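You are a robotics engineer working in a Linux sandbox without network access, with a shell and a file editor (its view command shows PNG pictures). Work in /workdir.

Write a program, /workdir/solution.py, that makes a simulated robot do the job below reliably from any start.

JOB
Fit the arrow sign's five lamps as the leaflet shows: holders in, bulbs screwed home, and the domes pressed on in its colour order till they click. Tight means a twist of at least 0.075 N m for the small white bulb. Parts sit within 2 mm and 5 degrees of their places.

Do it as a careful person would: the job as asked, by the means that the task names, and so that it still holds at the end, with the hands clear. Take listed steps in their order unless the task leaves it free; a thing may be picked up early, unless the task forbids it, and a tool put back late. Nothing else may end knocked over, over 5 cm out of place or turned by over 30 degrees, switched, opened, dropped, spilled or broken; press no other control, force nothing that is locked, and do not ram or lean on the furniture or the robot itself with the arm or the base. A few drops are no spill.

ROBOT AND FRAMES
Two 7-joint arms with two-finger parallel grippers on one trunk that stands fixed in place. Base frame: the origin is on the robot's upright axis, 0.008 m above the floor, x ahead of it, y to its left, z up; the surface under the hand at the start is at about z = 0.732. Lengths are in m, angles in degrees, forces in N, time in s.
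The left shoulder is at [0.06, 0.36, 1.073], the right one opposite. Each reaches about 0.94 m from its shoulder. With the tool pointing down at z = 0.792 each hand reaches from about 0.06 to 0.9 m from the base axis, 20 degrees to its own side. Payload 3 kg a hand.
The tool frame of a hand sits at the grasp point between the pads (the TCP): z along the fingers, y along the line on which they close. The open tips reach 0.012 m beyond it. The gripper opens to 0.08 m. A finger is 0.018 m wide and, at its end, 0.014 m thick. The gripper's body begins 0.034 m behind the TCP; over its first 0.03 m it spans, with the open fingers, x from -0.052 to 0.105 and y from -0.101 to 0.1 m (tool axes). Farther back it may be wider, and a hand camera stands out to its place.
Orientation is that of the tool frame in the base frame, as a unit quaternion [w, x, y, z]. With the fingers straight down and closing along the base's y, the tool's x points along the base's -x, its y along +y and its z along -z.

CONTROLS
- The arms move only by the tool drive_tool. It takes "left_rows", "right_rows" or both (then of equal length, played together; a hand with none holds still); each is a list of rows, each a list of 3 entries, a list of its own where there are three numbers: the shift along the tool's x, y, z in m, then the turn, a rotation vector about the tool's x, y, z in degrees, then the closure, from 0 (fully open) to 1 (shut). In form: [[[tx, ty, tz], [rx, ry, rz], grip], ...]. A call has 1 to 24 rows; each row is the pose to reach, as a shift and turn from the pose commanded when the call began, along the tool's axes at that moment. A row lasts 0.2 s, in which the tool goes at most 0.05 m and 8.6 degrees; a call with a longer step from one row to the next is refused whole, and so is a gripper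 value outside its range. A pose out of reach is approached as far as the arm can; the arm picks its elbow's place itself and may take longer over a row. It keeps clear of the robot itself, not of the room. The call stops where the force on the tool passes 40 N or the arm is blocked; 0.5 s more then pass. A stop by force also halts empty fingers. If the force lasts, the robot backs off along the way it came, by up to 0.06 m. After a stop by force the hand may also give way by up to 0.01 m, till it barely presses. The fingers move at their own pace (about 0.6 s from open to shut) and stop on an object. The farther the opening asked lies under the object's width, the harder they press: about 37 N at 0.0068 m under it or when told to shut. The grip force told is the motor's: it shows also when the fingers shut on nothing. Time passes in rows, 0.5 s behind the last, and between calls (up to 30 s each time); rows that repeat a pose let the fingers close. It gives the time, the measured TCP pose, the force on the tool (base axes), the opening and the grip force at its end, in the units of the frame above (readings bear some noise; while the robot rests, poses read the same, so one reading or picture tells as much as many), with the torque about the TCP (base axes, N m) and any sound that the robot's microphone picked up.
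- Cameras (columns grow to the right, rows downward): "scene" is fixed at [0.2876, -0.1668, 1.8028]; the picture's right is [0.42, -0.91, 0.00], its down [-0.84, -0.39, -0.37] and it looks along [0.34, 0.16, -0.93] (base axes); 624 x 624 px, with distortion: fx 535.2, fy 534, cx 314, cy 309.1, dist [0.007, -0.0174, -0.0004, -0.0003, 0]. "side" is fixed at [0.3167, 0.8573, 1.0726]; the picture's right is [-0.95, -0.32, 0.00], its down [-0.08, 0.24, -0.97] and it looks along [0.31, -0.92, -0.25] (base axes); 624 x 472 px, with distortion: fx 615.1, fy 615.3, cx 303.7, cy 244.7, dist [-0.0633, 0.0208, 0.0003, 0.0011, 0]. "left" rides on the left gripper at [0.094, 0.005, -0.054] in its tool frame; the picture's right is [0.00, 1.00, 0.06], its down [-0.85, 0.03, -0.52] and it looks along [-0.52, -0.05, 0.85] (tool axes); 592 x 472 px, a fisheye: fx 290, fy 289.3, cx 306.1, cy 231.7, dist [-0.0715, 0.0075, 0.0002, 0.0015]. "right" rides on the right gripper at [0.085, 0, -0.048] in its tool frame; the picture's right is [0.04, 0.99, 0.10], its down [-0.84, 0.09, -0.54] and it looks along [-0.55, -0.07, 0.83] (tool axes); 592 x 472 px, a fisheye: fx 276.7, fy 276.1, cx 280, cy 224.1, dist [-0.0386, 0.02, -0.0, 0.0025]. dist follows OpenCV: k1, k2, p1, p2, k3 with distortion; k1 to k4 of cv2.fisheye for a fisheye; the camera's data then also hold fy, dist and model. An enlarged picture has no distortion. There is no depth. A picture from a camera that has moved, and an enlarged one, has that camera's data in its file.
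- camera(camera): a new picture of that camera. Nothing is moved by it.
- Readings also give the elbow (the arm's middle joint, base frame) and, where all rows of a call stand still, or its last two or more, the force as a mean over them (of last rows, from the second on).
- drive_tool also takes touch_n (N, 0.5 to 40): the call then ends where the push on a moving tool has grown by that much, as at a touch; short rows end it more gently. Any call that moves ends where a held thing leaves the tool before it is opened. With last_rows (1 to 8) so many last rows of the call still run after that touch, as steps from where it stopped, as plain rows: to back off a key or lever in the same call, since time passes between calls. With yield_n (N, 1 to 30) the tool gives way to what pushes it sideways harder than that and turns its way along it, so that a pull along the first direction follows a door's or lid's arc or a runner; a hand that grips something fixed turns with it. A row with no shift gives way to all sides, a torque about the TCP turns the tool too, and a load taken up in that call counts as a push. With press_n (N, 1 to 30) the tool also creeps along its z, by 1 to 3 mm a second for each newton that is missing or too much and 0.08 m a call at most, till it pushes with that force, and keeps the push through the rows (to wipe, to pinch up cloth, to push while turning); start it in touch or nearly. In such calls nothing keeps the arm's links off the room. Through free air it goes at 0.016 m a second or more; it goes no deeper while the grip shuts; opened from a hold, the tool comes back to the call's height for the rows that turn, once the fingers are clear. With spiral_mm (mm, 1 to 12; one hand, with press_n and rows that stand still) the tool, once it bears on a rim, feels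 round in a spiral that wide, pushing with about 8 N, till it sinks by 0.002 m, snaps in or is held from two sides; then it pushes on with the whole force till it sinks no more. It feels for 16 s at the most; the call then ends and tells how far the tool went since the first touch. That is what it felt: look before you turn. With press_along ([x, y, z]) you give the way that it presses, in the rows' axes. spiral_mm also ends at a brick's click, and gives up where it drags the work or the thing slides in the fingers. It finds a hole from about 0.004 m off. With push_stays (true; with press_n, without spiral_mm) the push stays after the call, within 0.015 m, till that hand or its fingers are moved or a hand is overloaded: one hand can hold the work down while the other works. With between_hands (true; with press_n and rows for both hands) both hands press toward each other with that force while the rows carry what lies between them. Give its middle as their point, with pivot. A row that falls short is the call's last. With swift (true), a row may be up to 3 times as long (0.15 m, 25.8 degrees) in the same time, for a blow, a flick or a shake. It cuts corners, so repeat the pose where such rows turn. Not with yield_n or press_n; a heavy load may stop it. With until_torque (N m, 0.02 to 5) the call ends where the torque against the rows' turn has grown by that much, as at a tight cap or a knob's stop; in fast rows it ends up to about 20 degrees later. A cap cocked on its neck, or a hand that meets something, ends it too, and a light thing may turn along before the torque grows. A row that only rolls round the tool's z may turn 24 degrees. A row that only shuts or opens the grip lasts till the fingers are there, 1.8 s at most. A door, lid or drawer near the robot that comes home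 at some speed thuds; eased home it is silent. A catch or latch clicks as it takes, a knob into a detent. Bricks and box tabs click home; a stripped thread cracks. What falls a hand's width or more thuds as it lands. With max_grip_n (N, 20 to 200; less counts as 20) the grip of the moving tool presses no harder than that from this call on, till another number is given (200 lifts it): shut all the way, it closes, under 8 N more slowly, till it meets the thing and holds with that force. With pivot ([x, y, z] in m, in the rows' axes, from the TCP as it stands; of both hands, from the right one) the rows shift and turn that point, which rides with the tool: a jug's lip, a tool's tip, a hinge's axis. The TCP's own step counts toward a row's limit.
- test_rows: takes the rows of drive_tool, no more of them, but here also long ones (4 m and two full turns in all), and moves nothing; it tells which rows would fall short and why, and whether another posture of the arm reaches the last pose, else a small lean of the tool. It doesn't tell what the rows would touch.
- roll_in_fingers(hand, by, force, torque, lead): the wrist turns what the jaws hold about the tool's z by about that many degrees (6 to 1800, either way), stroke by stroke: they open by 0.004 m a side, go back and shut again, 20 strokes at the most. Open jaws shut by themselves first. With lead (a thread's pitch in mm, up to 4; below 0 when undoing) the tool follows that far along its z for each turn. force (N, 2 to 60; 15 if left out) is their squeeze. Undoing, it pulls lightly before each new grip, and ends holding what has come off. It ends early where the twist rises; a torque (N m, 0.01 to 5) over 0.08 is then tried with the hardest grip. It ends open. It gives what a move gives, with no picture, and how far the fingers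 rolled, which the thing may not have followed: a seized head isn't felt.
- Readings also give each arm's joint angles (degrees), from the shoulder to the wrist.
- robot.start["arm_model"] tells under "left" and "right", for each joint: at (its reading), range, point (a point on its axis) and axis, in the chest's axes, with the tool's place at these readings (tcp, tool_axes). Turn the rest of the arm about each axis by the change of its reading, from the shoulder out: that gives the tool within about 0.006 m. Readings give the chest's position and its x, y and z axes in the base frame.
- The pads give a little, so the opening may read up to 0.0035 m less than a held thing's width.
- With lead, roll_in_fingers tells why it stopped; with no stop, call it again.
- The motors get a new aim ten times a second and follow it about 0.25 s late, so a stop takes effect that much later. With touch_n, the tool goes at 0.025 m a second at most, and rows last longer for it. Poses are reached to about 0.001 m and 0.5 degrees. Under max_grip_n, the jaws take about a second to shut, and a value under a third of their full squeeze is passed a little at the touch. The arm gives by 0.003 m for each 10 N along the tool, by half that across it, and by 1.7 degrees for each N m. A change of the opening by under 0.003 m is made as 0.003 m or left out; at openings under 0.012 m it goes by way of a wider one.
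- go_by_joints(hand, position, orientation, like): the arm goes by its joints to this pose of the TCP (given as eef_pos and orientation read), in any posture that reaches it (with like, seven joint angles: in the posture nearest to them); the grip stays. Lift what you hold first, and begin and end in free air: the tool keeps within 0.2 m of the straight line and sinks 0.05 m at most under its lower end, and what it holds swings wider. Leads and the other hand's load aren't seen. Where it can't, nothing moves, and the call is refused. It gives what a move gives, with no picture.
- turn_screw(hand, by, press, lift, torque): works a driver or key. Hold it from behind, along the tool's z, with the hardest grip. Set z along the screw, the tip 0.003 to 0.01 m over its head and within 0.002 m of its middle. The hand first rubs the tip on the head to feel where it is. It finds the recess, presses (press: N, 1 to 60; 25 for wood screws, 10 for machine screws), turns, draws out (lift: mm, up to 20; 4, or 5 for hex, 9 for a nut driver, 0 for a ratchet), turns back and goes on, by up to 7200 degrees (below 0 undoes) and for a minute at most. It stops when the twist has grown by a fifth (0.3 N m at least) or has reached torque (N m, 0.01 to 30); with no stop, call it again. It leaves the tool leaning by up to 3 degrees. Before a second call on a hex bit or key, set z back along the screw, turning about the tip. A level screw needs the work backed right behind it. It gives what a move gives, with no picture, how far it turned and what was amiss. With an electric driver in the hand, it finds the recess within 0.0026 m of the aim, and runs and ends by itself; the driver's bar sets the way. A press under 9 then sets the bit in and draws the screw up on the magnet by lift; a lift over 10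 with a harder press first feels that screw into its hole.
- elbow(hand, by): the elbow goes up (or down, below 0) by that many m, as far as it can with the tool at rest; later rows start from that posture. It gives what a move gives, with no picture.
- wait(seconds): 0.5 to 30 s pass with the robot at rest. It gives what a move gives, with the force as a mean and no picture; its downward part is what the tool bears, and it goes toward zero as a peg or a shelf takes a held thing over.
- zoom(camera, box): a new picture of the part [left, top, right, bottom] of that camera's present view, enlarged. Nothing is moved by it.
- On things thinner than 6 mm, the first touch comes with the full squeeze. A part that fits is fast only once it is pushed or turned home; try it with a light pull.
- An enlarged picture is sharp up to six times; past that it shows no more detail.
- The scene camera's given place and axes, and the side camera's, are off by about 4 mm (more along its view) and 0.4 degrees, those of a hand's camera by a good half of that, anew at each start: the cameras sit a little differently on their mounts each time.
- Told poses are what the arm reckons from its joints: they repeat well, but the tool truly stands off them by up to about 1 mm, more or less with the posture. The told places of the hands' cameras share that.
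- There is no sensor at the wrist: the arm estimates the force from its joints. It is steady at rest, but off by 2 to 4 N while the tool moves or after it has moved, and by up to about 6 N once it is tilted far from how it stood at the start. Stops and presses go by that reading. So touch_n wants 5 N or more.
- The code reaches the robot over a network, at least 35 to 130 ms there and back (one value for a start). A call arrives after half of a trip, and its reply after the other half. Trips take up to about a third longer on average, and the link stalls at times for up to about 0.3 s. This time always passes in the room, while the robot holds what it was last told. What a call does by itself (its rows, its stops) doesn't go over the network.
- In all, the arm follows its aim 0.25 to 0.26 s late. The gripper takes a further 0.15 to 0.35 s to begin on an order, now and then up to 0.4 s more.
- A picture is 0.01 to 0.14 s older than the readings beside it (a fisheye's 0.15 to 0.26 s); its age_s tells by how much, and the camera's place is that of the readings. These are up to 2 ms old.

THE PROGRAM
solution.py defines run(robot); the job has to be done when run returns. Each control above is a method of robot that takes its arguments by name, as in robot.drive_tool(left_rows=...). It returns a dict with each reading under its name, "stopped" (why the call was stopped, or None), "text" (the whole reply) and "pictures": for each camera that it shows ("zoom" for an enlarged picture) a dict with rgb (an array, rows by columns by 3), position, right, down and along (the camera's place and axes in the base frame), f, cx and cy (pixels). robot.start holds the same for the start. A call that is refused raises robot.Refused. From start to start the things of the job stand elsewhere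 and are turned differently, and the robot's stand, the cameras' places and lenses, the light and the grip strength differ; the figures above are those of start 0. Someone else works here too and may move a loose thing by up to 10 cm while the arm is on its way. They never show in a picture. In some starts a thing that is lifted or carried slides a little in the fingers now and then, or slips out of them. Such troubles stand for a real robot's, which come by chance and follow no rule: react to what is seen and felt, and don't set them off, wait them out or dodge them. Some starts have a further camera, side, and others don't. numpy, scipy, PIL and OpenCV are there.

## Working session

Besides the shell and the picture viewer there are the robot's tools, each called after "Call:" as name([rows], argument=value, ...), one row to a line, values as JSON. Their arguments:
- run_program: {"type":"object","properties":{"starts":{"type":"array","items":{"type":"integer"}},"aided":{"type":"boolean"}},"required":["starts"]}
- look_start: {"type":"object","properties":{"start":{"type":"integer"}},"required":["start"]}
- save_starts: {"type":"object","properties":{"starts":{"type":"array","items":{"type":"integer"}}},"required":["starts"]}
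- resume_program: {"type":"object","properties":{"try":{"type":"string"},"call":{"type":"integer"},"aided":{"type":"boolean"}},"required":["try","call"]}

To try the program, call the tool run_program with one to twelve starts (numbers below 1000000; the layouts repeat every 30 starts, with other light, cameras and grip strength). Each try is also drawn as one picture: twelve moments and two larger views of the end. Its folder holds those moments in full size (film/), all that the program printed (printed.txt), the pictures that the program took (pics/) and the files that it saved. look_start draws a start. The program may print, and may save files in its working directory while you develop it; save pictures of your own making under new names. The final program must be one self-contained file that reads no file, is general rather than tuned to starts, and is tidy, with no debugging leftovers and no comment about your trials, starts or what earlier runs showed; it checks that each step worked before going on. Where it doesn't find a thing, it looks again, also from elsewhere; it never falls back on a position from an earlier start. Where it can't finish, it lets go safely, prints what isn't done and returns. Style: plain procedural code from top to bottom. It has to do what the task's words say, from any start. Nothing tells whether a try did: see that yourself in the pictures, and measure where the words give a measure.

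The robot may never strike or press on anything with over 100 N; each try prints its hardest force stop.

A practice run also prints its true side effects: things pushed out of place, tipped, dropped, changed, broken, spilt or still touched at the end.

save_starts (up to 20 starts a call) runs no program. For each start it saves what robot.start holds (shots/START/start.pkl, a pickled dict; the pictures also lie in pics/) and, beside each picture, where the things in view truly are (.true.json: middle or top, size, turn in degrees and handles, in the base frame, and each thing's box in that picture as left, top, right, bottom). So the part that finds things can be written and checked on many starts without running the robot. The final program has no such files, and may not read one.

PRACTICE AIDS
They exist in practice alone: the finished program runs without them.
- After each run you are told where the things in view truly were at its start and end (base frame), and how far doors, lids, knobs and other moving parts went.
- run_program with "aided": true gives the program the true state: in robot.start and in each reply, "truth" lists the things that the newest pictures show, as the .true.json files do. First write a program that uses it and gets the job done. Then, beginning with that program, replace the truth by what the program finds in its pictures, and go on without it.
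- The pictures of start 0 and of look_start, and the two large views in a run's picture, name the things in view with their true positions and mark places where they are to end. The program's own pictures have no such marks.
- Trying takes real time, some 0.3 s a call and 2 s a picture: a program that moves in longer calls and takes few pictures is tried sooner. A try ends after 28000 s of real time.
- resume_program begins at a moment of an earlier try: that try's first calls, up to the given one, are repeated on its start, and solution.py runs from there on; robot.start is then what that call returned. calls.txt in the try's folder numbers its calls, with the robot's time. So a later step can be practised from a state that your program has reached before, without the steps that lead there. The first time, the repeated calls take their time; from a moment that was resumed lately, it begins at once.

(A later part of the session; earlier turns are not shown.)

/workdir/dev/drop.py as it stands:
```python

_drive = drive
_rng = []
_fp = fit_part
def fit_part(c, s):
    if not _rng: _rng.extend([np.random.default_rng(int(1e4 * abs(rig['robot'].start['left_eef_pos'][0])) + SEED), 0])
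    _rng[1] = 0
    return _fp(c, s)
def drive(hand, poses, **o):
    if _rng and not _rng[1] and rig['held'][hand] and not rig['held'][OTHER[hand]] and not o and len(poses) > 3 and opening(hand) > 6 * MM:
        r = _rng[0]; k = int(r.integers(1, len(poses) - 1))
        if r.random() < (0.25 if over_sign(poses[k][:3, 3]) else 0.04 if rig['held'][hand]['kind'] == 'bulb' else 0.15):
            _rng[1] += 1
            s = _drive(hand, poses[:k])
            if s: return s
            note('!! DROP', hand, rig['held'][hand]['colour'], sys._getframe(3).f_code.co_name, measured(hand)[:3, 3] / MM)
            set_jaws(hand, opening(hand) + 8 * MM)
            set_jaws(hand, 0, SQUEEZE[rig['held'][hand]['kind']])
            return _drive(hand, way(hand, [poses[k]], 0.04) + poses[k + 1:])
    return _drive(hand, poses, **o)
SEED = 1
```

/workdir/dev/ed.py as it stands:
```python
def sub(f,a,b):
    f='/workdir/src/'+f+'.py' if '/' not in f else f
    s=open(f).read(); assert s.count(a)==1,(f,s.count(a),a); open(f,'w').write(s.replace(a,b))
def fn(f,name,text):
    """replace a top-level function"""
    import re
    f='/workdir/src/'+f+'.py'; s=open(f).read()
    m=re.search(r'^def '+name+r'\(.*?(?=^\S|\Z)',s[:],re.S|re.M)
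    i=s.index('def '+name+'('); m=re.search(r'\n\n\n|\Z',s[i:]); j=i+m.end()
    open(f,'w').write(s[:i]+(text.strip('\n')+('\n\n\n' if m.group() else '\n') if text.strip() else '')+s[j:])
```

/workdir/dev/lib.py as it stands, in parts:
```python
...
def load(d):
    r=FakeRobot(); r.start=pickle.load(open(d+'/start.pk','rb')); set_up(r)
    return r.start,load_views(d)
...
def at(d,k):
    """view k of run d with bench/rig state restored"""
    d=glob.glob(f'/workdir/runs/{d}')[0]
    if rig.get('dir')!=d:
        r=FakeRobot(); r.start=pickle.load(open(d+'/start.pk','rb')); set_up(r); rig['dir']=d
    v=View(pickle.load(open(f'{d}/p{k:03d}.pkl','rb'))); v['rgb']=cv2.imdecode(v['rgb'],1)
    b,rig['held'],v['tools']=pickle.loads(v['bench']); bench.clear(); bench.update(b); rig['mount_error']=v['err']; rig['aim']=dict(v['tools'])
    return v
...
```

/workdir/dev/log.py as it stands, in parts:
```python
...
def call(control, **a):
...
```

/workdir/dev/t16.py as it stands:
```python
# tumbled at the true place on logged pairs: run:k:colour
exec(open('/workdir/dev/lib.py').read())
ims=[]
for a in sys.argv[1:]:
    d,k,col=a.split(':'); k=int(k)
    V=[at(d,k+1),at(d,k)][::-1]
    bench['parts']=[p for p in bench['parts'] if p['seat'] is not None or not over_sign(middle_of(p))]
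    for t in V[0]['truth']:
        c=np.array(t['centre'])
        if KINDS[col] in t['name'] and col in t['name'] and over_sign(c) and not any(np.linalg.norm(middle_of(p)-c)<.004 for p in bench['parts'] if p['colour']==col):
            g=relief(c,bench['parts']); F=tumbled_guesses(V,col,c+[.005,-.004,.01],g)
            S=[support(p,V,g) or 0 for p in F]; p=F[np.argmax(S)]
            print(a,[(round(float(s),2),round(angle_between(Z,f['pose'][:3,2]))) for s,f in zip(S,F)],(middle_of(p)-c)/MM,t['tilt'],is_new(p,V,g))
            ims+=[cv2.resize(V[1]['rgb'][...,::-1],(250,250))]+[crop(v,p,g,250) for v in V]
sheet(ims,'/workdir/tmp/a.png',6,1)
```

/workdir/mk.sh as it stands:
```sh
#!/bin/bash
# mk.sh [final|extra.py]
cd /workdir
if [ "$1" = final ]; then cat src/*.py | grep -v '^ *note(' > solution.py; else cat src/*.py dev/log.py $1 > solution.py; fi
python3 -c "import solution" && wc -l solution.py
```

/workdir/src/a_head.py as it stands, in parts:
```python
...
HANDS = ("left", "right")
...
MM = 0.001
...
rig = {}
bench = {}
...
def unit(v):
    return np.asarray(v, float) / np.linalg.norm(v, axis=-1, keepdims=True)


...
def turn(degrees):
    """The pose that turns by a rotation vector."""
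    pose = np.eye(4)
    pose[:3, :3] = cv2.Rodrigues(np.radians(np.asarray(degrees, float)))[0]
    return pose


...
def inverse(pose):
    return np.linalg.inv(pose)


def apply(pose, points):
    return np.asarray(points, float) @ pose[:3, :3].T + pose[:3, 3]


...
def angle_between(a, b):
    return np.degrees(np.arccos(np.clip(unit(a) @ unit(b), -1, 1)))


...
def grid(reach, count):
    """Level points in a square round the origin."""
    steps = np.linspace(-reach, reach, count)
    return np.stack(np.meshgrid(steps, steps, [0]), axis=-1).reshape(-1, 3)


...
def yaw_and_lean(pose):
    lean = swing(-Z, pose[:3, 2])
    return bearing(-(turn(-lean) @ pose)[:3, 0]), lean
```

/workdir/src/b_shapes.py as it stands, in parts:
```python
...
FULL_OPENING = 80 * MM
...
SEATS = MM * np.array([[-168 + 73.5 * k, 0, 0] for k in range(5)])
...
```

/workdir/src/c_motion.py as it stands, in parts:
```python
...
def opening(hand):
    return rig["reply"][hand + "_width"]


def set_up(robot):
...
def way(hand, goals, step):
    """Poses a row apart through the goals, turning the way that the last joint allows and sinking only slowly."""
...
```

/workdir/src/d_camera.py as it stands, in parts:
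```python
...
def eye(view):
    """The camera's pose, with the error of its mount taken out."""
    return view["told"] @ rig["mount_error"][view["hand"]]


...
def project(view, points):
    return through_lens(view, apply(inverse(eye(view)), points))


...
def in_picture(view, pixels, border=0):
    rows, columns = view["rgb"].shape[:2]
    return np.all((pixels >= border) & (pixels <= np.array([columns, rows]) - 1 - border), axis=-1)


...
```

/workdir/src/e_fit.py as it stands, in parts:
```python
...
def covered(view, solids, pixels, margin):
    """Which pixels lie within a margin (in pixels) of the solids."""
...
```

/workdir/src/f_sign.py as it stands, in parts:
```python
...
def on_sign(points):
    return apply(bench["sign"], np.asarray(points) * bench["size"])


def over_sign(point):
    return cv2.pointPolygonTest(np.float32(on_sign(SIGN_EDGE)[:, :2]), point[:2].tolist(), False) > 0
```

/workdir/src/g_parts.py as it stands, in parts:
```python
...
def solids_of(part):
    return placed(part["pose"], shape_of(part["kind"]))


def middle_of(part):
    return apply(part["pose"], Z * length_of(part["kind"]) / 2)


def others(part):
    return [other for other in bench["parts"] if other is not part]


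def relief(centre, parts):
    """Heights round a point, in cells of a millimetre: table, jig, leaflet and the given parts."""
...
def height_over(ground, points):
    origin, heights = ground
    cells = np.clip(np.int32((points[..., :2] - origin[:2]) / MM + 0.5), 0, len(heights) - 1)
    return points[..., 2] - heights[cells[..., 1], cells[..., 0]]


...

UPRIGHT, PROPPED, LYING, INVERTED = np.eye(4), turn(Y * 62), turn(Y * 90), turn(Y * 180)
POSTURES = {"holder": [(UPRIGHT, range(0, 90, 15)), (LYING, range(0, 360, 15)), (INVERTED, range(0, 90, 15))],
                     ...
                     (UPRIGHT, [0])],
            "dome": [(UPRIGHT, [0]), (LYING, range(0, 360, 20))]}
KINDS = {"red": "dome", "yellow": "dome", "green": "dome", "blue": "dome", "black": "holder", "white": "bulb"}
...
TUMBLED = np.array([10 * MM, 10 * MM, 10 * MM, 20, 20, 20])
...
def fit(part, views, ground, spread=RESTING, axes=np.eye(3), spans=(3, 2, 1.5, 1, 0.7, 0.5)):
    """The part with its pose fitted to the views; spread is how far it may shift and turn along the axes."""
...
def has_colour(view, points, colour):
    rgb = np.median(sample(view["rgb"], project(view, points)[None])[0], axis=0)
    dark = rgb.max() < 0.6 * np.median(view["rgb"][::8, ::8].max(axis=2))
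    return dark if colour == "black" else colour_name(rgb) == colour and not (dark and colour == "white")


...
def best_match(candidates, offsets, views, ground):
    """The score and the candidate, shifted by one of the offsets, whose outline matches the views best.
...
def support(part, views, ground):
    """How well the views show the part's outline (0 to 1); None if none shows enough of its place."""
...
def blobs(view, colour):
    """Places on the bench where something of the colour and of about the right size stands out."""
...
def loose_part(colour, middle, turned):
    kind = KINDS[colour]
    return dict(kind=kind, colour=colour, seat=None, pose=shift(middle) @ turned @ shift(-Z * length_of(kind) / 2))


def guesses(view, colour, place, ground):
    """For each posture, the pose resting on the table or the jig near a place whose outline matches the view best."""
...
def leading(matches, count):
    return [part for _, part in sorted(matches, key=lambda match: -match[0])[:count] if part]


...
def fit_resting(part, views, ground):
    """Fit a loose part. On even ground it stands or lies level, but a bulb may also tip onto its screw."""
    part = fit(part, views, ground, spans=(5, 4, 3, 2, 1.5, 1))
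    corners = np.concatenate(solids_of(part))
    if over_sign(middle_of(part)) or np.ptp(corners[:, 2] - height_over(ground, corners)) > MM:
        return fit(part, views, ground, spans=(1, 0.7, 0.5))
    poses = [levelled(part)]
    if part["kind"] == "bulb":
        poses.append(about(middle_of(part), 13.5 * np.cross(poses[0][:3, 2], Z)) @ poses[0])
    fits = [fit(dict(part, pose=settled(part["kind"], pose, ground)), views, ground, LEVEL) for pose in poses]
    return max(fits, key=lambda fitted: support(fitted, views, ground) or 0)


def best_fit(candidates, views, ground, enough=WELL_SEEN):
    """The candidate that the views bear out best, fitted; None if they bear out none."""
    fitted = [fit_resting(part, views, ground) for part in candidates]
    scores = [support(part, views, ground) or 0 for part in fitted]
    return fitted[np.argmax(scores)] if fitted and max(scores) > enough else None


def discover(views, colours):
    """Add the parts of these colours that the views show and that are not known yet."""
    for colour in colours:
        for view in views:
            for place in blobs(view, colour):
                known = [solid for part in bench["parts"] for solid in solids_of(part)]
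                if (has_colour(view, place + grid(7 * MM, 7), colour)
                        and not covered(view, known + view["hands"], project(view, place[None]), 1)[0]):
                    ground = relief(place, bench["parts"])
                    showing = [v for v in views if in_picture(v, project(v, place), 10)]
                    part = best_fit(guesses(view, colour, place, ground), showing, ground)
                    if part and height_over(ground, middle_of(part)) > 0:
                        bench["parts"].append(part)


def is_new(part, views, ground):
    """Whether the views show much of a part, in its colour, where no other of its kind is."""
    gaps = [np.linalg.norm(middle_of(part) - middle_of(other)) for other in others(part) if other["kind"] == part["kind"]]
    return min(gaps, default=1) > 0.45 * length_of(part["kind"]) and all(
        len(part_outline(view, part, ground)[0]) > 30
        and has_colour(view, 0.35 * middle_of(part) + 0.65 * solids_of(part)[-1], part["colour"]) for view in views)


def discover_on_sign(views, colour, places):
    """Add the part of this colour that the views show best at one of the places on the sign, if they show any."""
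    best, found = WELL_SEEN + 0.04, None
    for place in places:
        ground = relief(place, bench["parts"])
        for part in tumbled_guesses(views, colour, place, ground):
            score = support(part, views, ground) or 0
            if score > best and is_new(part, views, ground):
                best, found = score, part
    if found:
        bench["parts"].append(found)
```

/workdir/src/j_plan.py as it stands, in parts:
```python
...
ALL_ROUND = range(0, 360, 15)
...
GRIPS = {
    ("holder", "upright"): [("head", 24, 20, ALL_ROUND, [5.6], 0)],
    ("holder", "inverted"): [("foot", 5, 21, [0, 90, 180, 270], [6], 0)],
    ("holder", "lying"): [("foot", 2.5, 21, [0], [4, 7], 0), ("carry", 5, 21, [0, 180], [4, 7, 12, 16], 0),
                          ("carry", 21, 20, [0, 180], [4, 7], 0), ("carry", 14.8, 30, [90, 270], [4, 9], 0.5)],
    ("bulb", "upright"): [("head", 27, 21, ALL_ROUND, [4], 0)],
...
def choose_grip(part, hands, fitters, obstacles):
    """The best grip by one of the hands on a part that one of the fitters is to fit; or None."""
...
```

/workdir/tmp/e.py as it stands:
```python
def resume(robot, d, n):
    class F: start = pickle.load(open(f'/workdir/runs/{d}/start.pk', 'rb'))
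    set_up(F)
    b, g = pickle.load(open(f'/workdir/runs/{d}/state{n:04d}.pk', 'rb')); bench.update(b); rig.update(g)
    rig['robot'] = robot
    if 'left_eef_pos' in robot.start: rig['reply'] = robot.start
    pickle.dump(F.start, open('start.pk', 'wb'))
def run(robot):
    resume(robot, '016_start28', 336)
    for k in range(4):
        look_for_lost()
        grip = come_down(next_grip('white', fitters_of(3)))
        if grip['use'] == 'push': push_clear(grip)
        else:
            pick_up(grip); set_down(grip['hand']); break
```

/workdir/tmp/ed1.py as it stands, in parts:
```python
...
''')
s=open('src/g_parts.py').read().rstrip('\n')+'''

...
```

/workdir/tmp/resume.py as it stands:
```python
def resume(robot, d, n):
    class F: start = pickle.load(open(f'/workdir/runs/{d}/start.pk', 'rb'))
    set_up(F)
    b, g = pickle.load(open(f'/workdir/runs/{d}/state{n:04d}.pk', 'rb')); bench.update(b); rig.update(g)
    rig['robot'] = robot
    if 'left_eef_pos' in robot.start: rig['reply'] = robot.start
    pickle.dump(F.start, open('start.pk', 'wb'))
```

View /workdir/tmp/a.png

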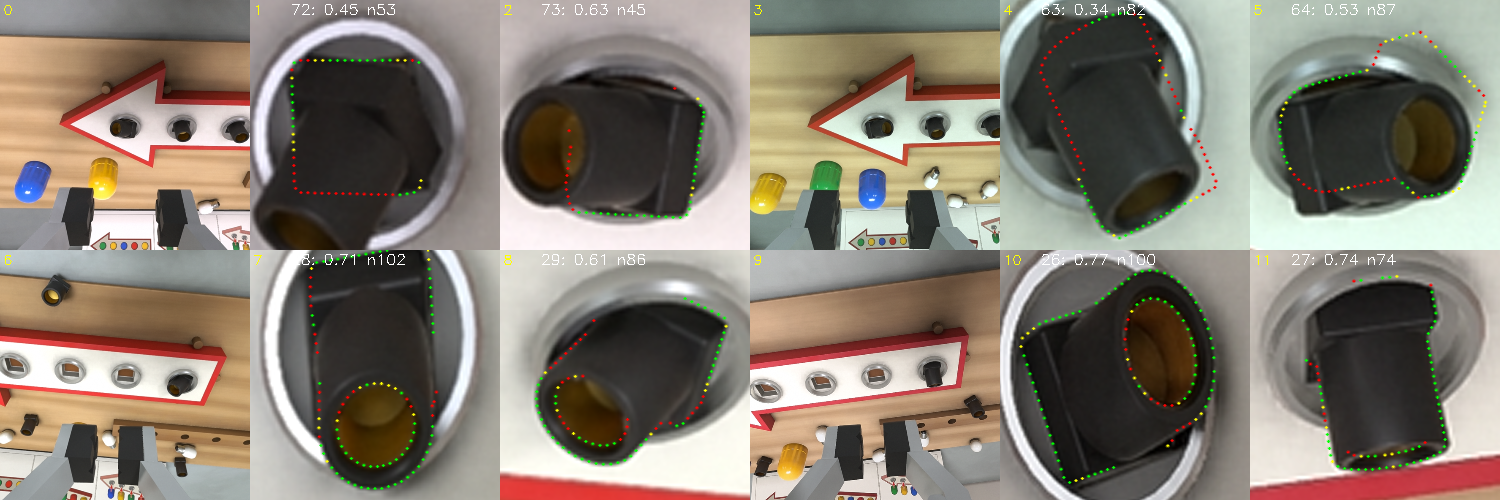

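```bash
cd /workdir && cat > tmp/ed2.py <<'EOF'
exec(open('dev/ed.py').read())
fn('g_parts','tumbled_guesses','''
def tumbled_guesses(views, colour, place, ground):
    """Poses of any tilt near a place: matched in the first view, then placed in depth and fitted by all."""
    across = grid(20 * MM, 37) @ eye(views[0])[:3, :3].T
    deeper, matches = np.outer(np.arange(-25, 21) * MM, unit(place - eye(views[0])[:3, 3])), []
    for tilt, roll in product(range(0, 181, 15), (0, 30, 60) if KINDS[colour] == "holder" else (0,)):
        count = 1 + int(22 * np.sin(np.radians(tilt)))
        for yaw in np.arange(count) * 360 / count:
            turned = loose_part(colour, place, turn(Z * yaw) @ turn(Y * tilt) @ turn(Z * roll))
            score, part = best_match([turned], across, views[:1], ground)
            if score > 0.25:
                matches.append(best_match([part], deeper, views, ground))
    return [fit(part, views, ground, TUMBLED, spans=(4, 3, 2, 1.5, 1, 0.7)) for part in leading(matches, 16)]
''')
EOF
python3 tmp/ed2.py; time python3 dev/t16.py 025_start11:72:black 025_start19:63:black 025_start13:28:black 025_start5:26:black
```

```text
025_start11:72:black [(0.7, 51), (0.57, 55), (0.7, 50), (0.5, 116), (0.5, 124), (0.48, 126), (0.7, 50), (0.46, 83), (0.5, 52), (0.48, 109), (0.41, 86), (0.46, 41), (0.51, 68), (0.6, 146), (0.41, 82), (0.7, 50)] [ 0.69  0.26 -0.85] 54 True
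025_start19:63:black [(0.68, 57), (0.68, 55), (0.47, 47), (0.41, 133), (0.56, 118), (0.41, 82), (0.5, 58), (0.33, 91), (0.68, 55), (0.61, 59), (0.43, 88), (0.69, 56), (0.62, 59), (0.4, 114), (0.48, 122), (0.43, 125)] [ 0.9   0.63 -0.96] 56 True
025_start13:28:black [(0.59, 57), (0.57, 120), (0.54, 124), (0.5, 124), (0.57, 118), (0.55, 121), (0.52, 109), (0.64, 38), (0.56, 51), (0.54, 45), (0.52, 113), (0.51, 116), (0.68, 37), (0.56, 119), (0.51, 114), (0.56, 120)] [ 1.86 -0.27 -1.03] 38 True
025_start5:26:black [(0.59, 155), (0.78, 33), (0.64, 39), (0.54, 121), (0.49, 108), (0.45, 72), (0.6, 56), (0.56, 120), (0.78, 33), (0.47, 132), (0.54, 131), (0.58, 107), (0.6, 56), (0.49, 162), (0.57, 55), (0.49, 136)] [ 1.13 -0.29 -1.9 ] 33 True
real	0m17.482s
user	0m18.368s
sys	0m0.515s
```

View /workdir/tmp/a.png

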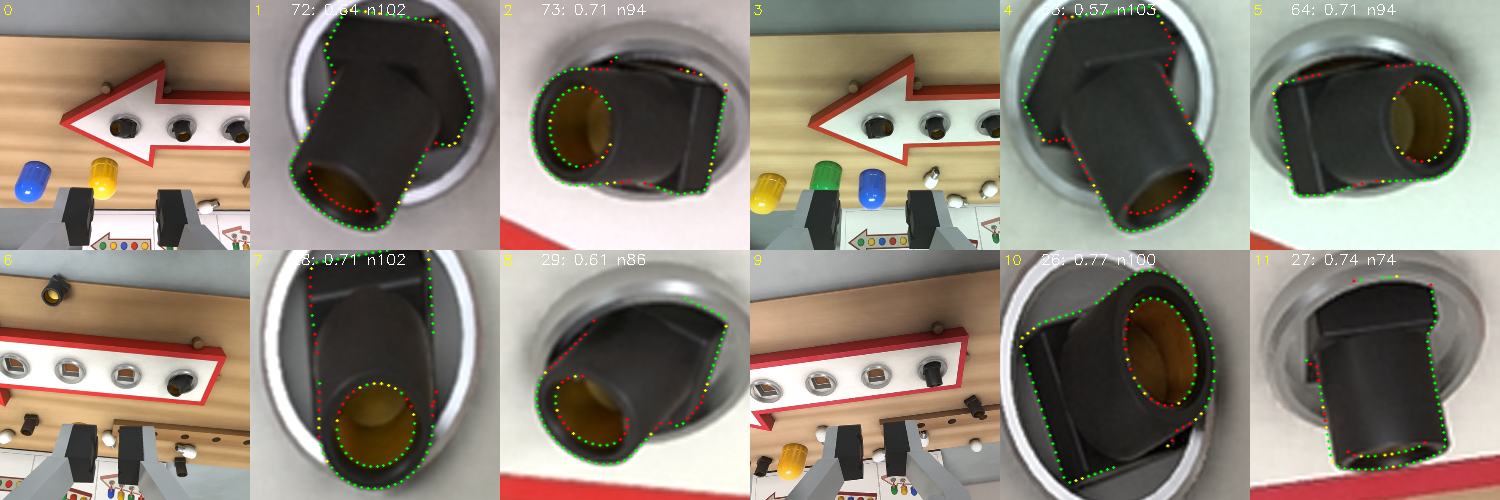

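```bash
cd /workdir && cat > tmp/ed3.py <<'EOF'
exec(open('dev/ed.py').read())
sub('g_parts','''"dome": [(UPRIGHT, [0]), (LYING, range(0, 360, 20))]}''','''"dome": [(UPRIGHT, [0]), (LYING, range(0, 360, 20)), (TOPPLED, range(0, 360, 30)), (INVERTED, [0])]}''')
sub('g_parts','''UPRIGHT, PROPPED, LYING, INVERTED = np.eye(4), turn(Y * 62), turn(Y * 90), turn(Y * 180)''','''UPRIGHT, PROPPED, LYING, TOPPLED, INVERTED = (turn(Y * tilt) for tilt in (0, 62, 90, 155, 180))''')
sub('g_parts','''    """Fit a loose part. On even ground it stands or lies level, but a bulb may also tip onto its screw."""''','''    """Fit a loose part. On even ground it is level, unless it is a bulb tipped onto its screw or a dome on its crown."""''')
sub('g_parts','''@ poses[0])
    fits =''','''@ poses[0])
    if part["kind"] == "dome" and part["pose"][2, 2] < -0.4:
        poses.append(part["pose"])
    fits =''')
fn('g_parts','discover','''
def shows_new(view, place, colour, reach):
    """Whether a view shows the colour round a place, with no known part there and no hand in the way."""
    known = [solid for part in bench["parts"] for solid in solids_of(part) if part["seat"] is None or part["colour"] == colour]
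    return (has_colour(view, place + grid(reach, 7), colour)
            and not covered(view, known + view["hands"], project(view, place[None]), 1)[0])


def discover(views, colours):
    """Add the parts of these colours that the views show and that are not known yet."""
    for colour, view in product(colours, views):
        for place in blobs(view, colour):
            if shows_new(view, place, colour, 7 * MM):
                ground = relief(place, bench["parts"])
                showing = [v for v in views if in_picture(v, project(v, place), 10)]
                part = best_fit(guesses(view, colour, place, ground), showing, ground)
                if part and height_over(ground, middle_of(part)) > 0:
                    bench["parts"].append(part)
''')
fn('g_parts','discover_on_sign','''
def discover_on_sign(views, colour, places):
    """Add the part of this colour that the views show best at one of the places on the sign, if they show any."""
    matches = []
    for place in places:
        if any(shows_new(views[0], spot, colour, 4 * MM) for spot in place + grid(15 * MM, 4)):
            ground = relief(place, bench["parts"])
            matches += [(support(part, views, ground) or 0, part) for part in tumbled_guesses(views, colour, place, ground)
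                        if is_new(part, views, ground)]
    bench["parts"] += leading([match for match in matches if match[0] > WELL_SEEN], 1)
''')
s=open('src/g_parts.py').read().rstrip('\n')+'\n\n\n'; open('src/g_parts.py','w').write(s)
sub('j_plan','''[("head", 24, 20, ALL_ROUND, [5.6], 0)],''','''[("head", 24, 20, ALL_ROUND, [5.6], 0), ("carry", 26, 20, ALL_ROUND, [7, 10], 2)],''')
sub('j_plan','''("carry", 14.8, 30, [90, 270], [4, 9], 0.5)],''','''("carry", 14.8, 30, [90, 270], [4, 9], 0.5),
                          ("carry", 26, 20, [0, 180], [7, 10], 2)],''')
EOF
python3 tmp/ed3.py; cat > dev/t15.py <<'EOF'
# discover_on_sign on logged pairs, and the grip
exec(open('/workdir/dev/lib.py').read())
import time
from multiprocessing import Pool
WELL_SEEN=0.5
def one(a):
    d,k,cols=a.split(':'); k=int(k); out=[]
    V=[at(d,k+1),at(d,k)][::-1]
    bench['parts']=[p for p in bench['parts'] if p['seat'] is not None or not over_sign(middle_of(p))]
    m=min(SEATS[[1,4]],key=lambda m:np.linalg.norm(project(V[0],on_sign(m))-300))
    P=on_sign(m+MM*np.array(list(product(np.arange(-3,3)*36.75,(-18,18),[20]))))
    for col in cols.split(','):
        n=len(bench['parts']); t0=time.time(); discover_on_sign(V,col,P)
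        for p in bench['parts'][n:]:
            t=min([t for t in V[0]['truth'] if p['kind'] in t['name']],key=lambda t:np.linalg.norm(middle_of(p)-t['centre']))
            t1=time.time(); g=choose_grip(p,HANDS,HANDS,bench['parts'])
            out.append(f"{a} {col} {support(p,V,relief(middle_of(p),others(p))):.2f} {(middle_of(p)-t['centre'])/MM} {angle_between(Z,p['pose'][:3,2]):.0f}/{t['tilt']} {t1-t0:.0f}s {time.time()-t1:.0f}s "+(f"{g['use']} {g['cost']:.1f} {apply(inverse(p['pose']),g['pose'][:3,3])/MM} {yaw_and_lean(g['pose'])[1]} skew {g['pose'][:3,1]@p['pose'][:3,2]:.2f}" if g else 'NO GRIP'))
    return '\n'.join(out) or f'{a} nothing'
cv2.setNumThreads(1)
with Pool(2) as p:
    for r in p.imap(one,sys.argv[1:]): print(r)
EOF
OMP_NUM_THREADS=1 python3 dev/t15.py 025_start11:72:black 025_start19:63:black 025_start13:28:black 025_start5:26:black 025_start11:70:black 025_start0:106:white 025_start3:90:white 025_start3:92:white 025_start0:108:white,white 025_start7:85:white,white 025_start3:172:yellow,red,green
```

```text
025_start11:72:black black 0.70 [ 0.7   0.26 -0.79] 51/54 11s 0s carry 4.8 [-3.87  3.71 25.09] [ 0.49 -0.44  0.  ] skew 0.00
025_start19:63:black black 0.69 [ 0.89  0.64 -1.07] 55/56 11s 0s carry 4.9 [-4.27  4.3  24.79] [ 3.44  3.55 -0.  ] skew 0.00
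025_start13:28:black black 0.69 [ 1.86 -0.27 -1.03] 37/38 7s 0s carry 6.1 [-4.5   0.   30.96] [-2.91 -2.51  0.  ] skew 0.00
025_start5:26:black black 0.78 [ 1.12 -0.29 -1.91] 32/33 7s 0s carry 4.2 [-0.    2.8  28.38] [ 1.34  2.57 -0.  ] skew 0.00
025_start11:70:black black 0.56 [-2.86  1.39 12.43] 162/0 11s 0s NO GRIP
025_start0:106:white nothing
025_start3:90:white white 0.52 [ 16.06  27.96 -28.77] 78/0 14s 1s NO GRIP
025_start3:92:white nothing
025_start0:108:white,white white 0.74 [-0.58 -0.72 -0.47] 3/0 14s 0s head 0.0 [-0.    0.   31.81] [-1.88  1.75  0.  ] skew 0.00
025_start7:85:white,white white 0.83 [-0.16  0.72  0.64] 2/0 14s 0s head 0.0 [-0.    0.   31.79] [-1.27  0.83  0.  ] skew -0.00
025_start3:172:yellow,red,green nothing
```

```bash
cd /workdir && cat >> tmp/resume.py <<'EOF'
def resume_view(robot, d, k):
    class F: start = pickle.load(open(f'/workdir/runs/{d}/start.pk', 'rb'))
    set_up(F)
    v = pickle.load(open(f'/workdir/runs/{d}/p{k:03d}.pkl', 'rb'))
    b, rig['held'], rig['aim'] = pickle.loads(v['bench']); bench.update(b); rig['mount_error'] = v['err']
    rig['robot'] = robot
    call('wait', seconds=0.5)
    for h in HANDS: rig['closure'][h] = 1.0 if rig['held'][h] else float(np.clip(1 - opening(h) / FULL_OPENING, 0, 1))
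    pickle.dump(F.start, open('start.pk', 'wb'))
EOF
cat tmp/resume.py > tmp/e.py; cat >> tmp/e.py <<'EOF'
_rec = recover
_cnt = [0]
def recover():
    _cnt[0] += 1
    if _cnt[0] > 3: raise LookupError('enough')
    _rec()
def run(robot):
    resume_view(robot, '025_start3', 192); bench['lost'] = [np.array([0.476, 0, 0.77])]
    fit_part('yellow', 3)
EOF
./mk.sh tmp/e.py; python3 -c "
import pickle
for d,k in (('025_start3',192),('025_start22',141)): print(pickle.load(open(f'runs/{d}/p{k}.pkl','rb'))['call'])"; grep -n 'zoom' runs/025_start3/calls.txt | sed -n 193p | cut -c1-100
```

```text
1852 solution.py
762
634
766:766 1708.0 s zoom
```

Call:
resume_program(try="025_start3", call=762, aided=true)

```text
start 3: the program ran to its end; ended at 1775 s after 44 calls; force stops 0; side effects: none; picture: runs/026_start3/film.png
truly, at the start (base frame, m): black lamp holder middle [0.614, 0.249, 0.753], turned -144.0 degrees; black lamp holder middle [0.501, -0.205, 0.753], turned 110.0 degrees; black lamp holder middle [0.677, 0.2, 0.761], turned 104.0 degrees; black lamp holder middle [0.686, 0.132, 0.761], turned -90.0 degrees; black lamp holder middle [0.826, -0.07, 0.761], turned 66.0 degrees; small white bulb middle [0.801, 0.177, 0.757], turned 56.0 degrees; yellow lamp dome middle [0.774, -0.357, 0.774], turned 178.0 degrees; small white bulb middle [0.823, 0.121, 0.757], turned 49.0 degrees; red lamp dome middle [0.748, -0.523, 0.774], turned 121.0 degrees; small white bulb middle [0.824, -0.032, 0.757], turned -65.0 degrees; blue lamp dome middle [0.812, -0.271, 0.774], turned -57.0 degrees; small white bulb middle [0.757, -0.157, 0.757], turned -31.0 degrees; yellow lamp dome middle [0.524, -0.44, 0.774], turned 141.0 degrees; small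 white bulb middle [0.78, 0.064, 0.757], turned 164.0 degrees; green lamp dome middle [0.724, -0.475, 0.774], turned -79.0 degrees; arrow sign body middle [0.622, -0.156, 0.76], turned -89.0 degrees
truly, at the end (base frame, m): black lamp holder middle [0.622, -0.135, 0.773], turned -89.0 degrees; black lamp holder middle [0.618, 0.011, 0.773], turned 92.0 degrees; black lamp holder middle [0.62, -0.062, 0.773], turned -179.0 degrees; black lamp holder middle [0.624, -0.208, 0.773], turned -179.0 degrees; black lamp holder middle [0.625, -0.281, 0.773], turned 1.0 degrees; small white bulb middle [0.624, -0.208, 0.795], turned -60.0 degrees; yellow lamp dome middle [0.618, 0.011, 0.795], turned 146.0 degrees; small white bulb middle [0.622, -0.135, 0.795], turned -80.0 degrees; red lamp dome middle [0.62, -0.062, 0.795], turned -12.0 degrees; small white bulb middle [0.62, -0.062, 0.795], turned -84.0 degrees; blue lamp dome middle [0.622, -0.135, 0.795], turned -81.0 degrees; small white bulb middle [0.618, 0.011, 0.795], turned -84.0 degrees; yellow lamp dome middle [0.624, -0.208, 0.795], turned -65.0 degrees; small white bulb middle [0.625, -0.281, 0.795], turned -91.0 degrees; green lamp dome middle [0.724, -0.475, 0.774], turned -79.0 degrees; arrow sign body middle [0.622, -0.157, 0.76], turned -89.0 degrees
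```

```bash
cd /workdir && grep -v 'seat score\|seat_offset' runs/026_start3/moves.txt | cut -c1-175 | head -48
```

```text
[1] t=1700.9 r {'seconds': 0.5} p=[0.4505, 0.0024, 0.9518] F=[0.2, 0.8, 0.0] w=0.0544 g=0.1 q=[45, 7, -2, 129, 0, 44, 33]
#1 p0 fit_part ======= yellow 3 real 1311 sim 1700.9
[2] t=1702.3 r  p=[0.509, 0.0047, 0.9542] F=[-0.7, 1.0, -0.6] w=0.0544 g=0.0 q=[45, 13, -6, 119, 2, 47, 27]
#3 p1 come_down left yellow foot 2.48 at [475.7  -1.7 786.9] w 46.26 57.26 yaw -85.6 [  4.9 -24.4   0. ]
[4] t=1705.6 r  p=[0.5394, -0.4222, 0.9579] F=[0.1, 0.3, 0.6] w=0.0544 g=0.0 q=[18, -2, -26, 139, -1, 42, -52]
[5] t=1708.8 l  p=[0.475, -0.0019, 0.9023] F=[-0.5, 0.6, -3.1] w=0.0101 g=0.0 q=[28, 13, 15, 133, -52, 29, 1]
[7] t=1711.3 l  p=[0.4737, -0.0016, 0.8491] F=[-0.1, 0.1, 0.3] w=0.0101 g=0.1 q=[18, 23, 23, 127, -16, 33, -38]
#8 p3 forget come_down yellow [474.2  -1.4 765.4] err [0.2 1.6 0.4] tilt 180/180
[9] t=1712.8 l  p=[0.4738, -0.0015, 0.8395] F=[0.8, 1.5, -0.7] w=0.0101 g=0.1 q=[18, 24, 22, 127, -16, 32, -37]
[10] t=1714.4 l {'max_grip_n': 20} p=[0.4738, -0.0014, 0.8395] F=[0.0, 1.3, -0.8] w=0.0574 g=0.0 q=[18, 24, 22, 127, -16, 32, -37]
[11] t=1717.2 l {'touch_n': 8} p=[0.4735, -0.0013, 0.7897] F=[1.1, 1.6, 0.4] w=0.0574 g=0.1 q=[21, 31, 19, 126, -21, 27, -34]
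#11 p3 come_down: left yellow foot 1.01 at [474.2  -1.4 789.7] w 46.26 57.26 yaw -89.34 [-0.  0.  0.]
#11 p3 close_on err [0.2 1.6 0.4] tilt 180/180
[12] t=1718.7 l {'max_grip_n': 45} p=[0.4734, -0.0013, 0.7895] F=[1.2, 1.5, 0.6] w=0.0446 g=31.0 q=[20, 31, 19, 126, -21, 27, -34]
[13] t=1720.5 l  p=[0.4736, -0.0007, 0.8728] F=[0.2, 1.1, 0.1] w=0.0446 g=31.0 q=[16, 20, 25, 127, -13, 36, -39]
#13 p3 pick_up: got 44.6
#13 p3 hand_over left
[14] t=1723.9 l  p=[0.4604, -0.0001, 0.9878] F=[-0.1, -0.8, 0.2] w=0.0446 g=30.7 q=[-58, 87, 87, 144, 49, 6, -140]
[15] t=1725.1 r {'max_grip_n': 20} p=[0.5394, -0.4216, 0.9581] F=[0.9, 0.2, 1.1] w=0.0743 g=0.0 q=[18, -2, -26, 139, -1, 42, -52]
[16] t=1729.9 r  p=[0.4607, -0.0811, 0.9885] F=[1.1, 3.0, 1.2] w=0.0743 g=0.1 q=[35, 8, -24, 146, 102, 88, -154]
#18 p5 refit_held [-0.1  0.  -3.2] [ 0.2 -0.  57.3]
#18 p5 refit_held: [ 0.5 -0.1 -1.8] [-4.6  0.4 57.1] err [ 0.6 -0.6  0.3] tilt 85/90 0.84 0.92
[19] t=1732.0 r {'max_grip_n': 20} p=[0.4607, -0.0813, 0.9881] F=[1.6, 2.5, 1.6] w=0.0583 g=0.1 q=[35, 8, -24, 146, 102, 88, -154]
[20] t=1733.0 r  p=[0.4615, -0.073, 0.9933] F=[2.1, 3.2, 1.2] w=0.0583 g=0.2 q=[36, 6, -23, 146, 100, 82, -150]
[21] t=1735.8 r {'touch_n': 8} p=[0.461, -0.0327, 0.9899] F=[2.5, 2.5, 1.0] w=0.0583 g=0.0 q=[39, 8, -20, 143, 105, 79, -151]
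#21 p5 close_on err [ 0.6 -0.7  0.4] tilt 85/90
[22] t=1737.5 r {'max_grip_n': 45} p=[0.4607, -0.0327, 0.9899] F=[1.7, 2.2, 0.9] w=0.0445 g=31.0 q=[39, 8, -20, 143, 105, 79, -151]
[23] t=1738.5 l {'max_grip_n': 20} p=[0.4605, -0.0002, 0.9877] F=[-0.2, -1.5, -0.4] w=0.0545 g=0.1 q=[-58, 87, 87, 144, 49, 5, -140]
[24] t=1740.5 l  p=[0.4598, 0.1496, 0.9879] F=[1.0, -0.5, -0.6] w=0.0545 g=0.1 q=[-85, 71, 84, 152, 41, 31, -131]
[25] t=1741.5 l  p=[0.4597, 0.1496, 0.988] F=[1.0, -0.5, -0.7] w=0.0545 g=0.1 q=[-85, 71, 84, 152, 41, 31, -131]
[26] t=1745.7 l {'position': [0.54, 0.39, 0.96], 'like': [0, 0, 0, 135, 0, 45, -45], 'orientation': [0.0, 0.38, 0.92, 0.0]} p=[0.5396, 0.3876, 0.958] F=[-0.4, 0.4, 0.0] w=0.05
[27] t=1746.7 l  p=[0.5404, 0.42, 0.9578] F=[0.6, 0.9, -0.6] w=0.0545 g=0.0 q=[-14, -2, 7, 139, 0, 42, -52]
[28] t=1751.5 r  p=[0.6253, -0.2078, 0.873] F=[-0.7, 2.4, 1.5] w=0.0445 g=30.9 q=[54, 29, -40, 118, 28, 42, -15]
[29] t=1752.5 r  p=[0.6253, -0.2077, 0.8701] F=[-0.4, 1.2, 1.8] w=0.0445 g=31.0 q=[54, 30, -40, 118, 28, 42, -16]
[30] t=1755.7 l  p=[0.4602, 0.0131, 0.9299] F=[-1.2, 0.6, -1.4] w=0.0545 g=0.0 q=[17, 6, 28, 146, 32, 1, -40]
#32 p7 refit_held [ 0.  -0.  34.4] [ -0.2   0.  -57.3]
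#32 p7 refit_held: [-1.7 -0.1 35.5] [  5.9   0.2 -57. ] err [ 0.1  0.2 -0.3] tilt 6/4 0.7 0.86
[33] t=1757.3 r  p=[0.6261, -0.2073, 0.8706] F=[-0.3, 0.9, 0.4] w=0.0445 g=31.4 q=[52, 32, -39, 114, 27, 50, -14]
#35 p9 refit_held [-1.7 -0.1 35.5] [  5.9   0.2 -57. ]
#35 p9 refit_held: [-1.9 -0.  35.3] [  5.5   0.3 -57. ] err [ 0.6  0.5 -0.3] tilt 0/2 0.74 0.9
[36] t=1759.4 r  p=[0.6259, -0.2069, 0.8534] F=[-0.2, 0.4, 3.1] w=0.0445 g=31.0 q=[51, 34, -38, 114, 28, 49, -15]
[37] t=1764.2 r {'touch_n': 6} p=[0.6263, -0.2073, 0.8226] F=[1.0, -1.0, 3.6] w=0.0445 g=30.7 q=[49, 37, -35, 114, 31, 45, -17]
[38] t=1768.2 r {'touch_n': 6} p=[0.6261, -0.2071, 0.8036] F=[0.9, 0.9, 3.0] w=0.0445 g=30.9 q=[49, 39, -35, 113, 33, 44, -18] stopped in row 16 (right hand): the force on the
#38 p9 entered dome 1.25 [-0.  -0.1  0. ]
#38 p9 press 20 8 {} [ 626.1 -207.1  803.6]
[39] t=1770.4 r {'press_n': 20, 'press_along': [-0.09, -0.0, 1.0]} p=[0.6262, -0.2069, 0.8023] F=[-7.9, 0.5, 19.8] w=0.0443 g=30.0 q=[49, 40, -35, 113, 33, 43, -18] heard: sna
#39 p9 press: [ 626.2 -206.9  802.3] heard: snap
[40] t=1772.4 r {'max_grip_n': 20} p=[0.626, -0.2069, 0.8022] F=[1.4, 0.5, 1.5] w=0.0542 g=0.0 q=[49, 39, -35, 113, 32, 43, -18]
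```

```bash
cd /workdir && cp -r src bak/src_026 && sed -i 's/^SEED = 1/SEED = 2/' dev/drop.py && ./mk.sh dev/drop.py
```

```text
1848 solution.py
```

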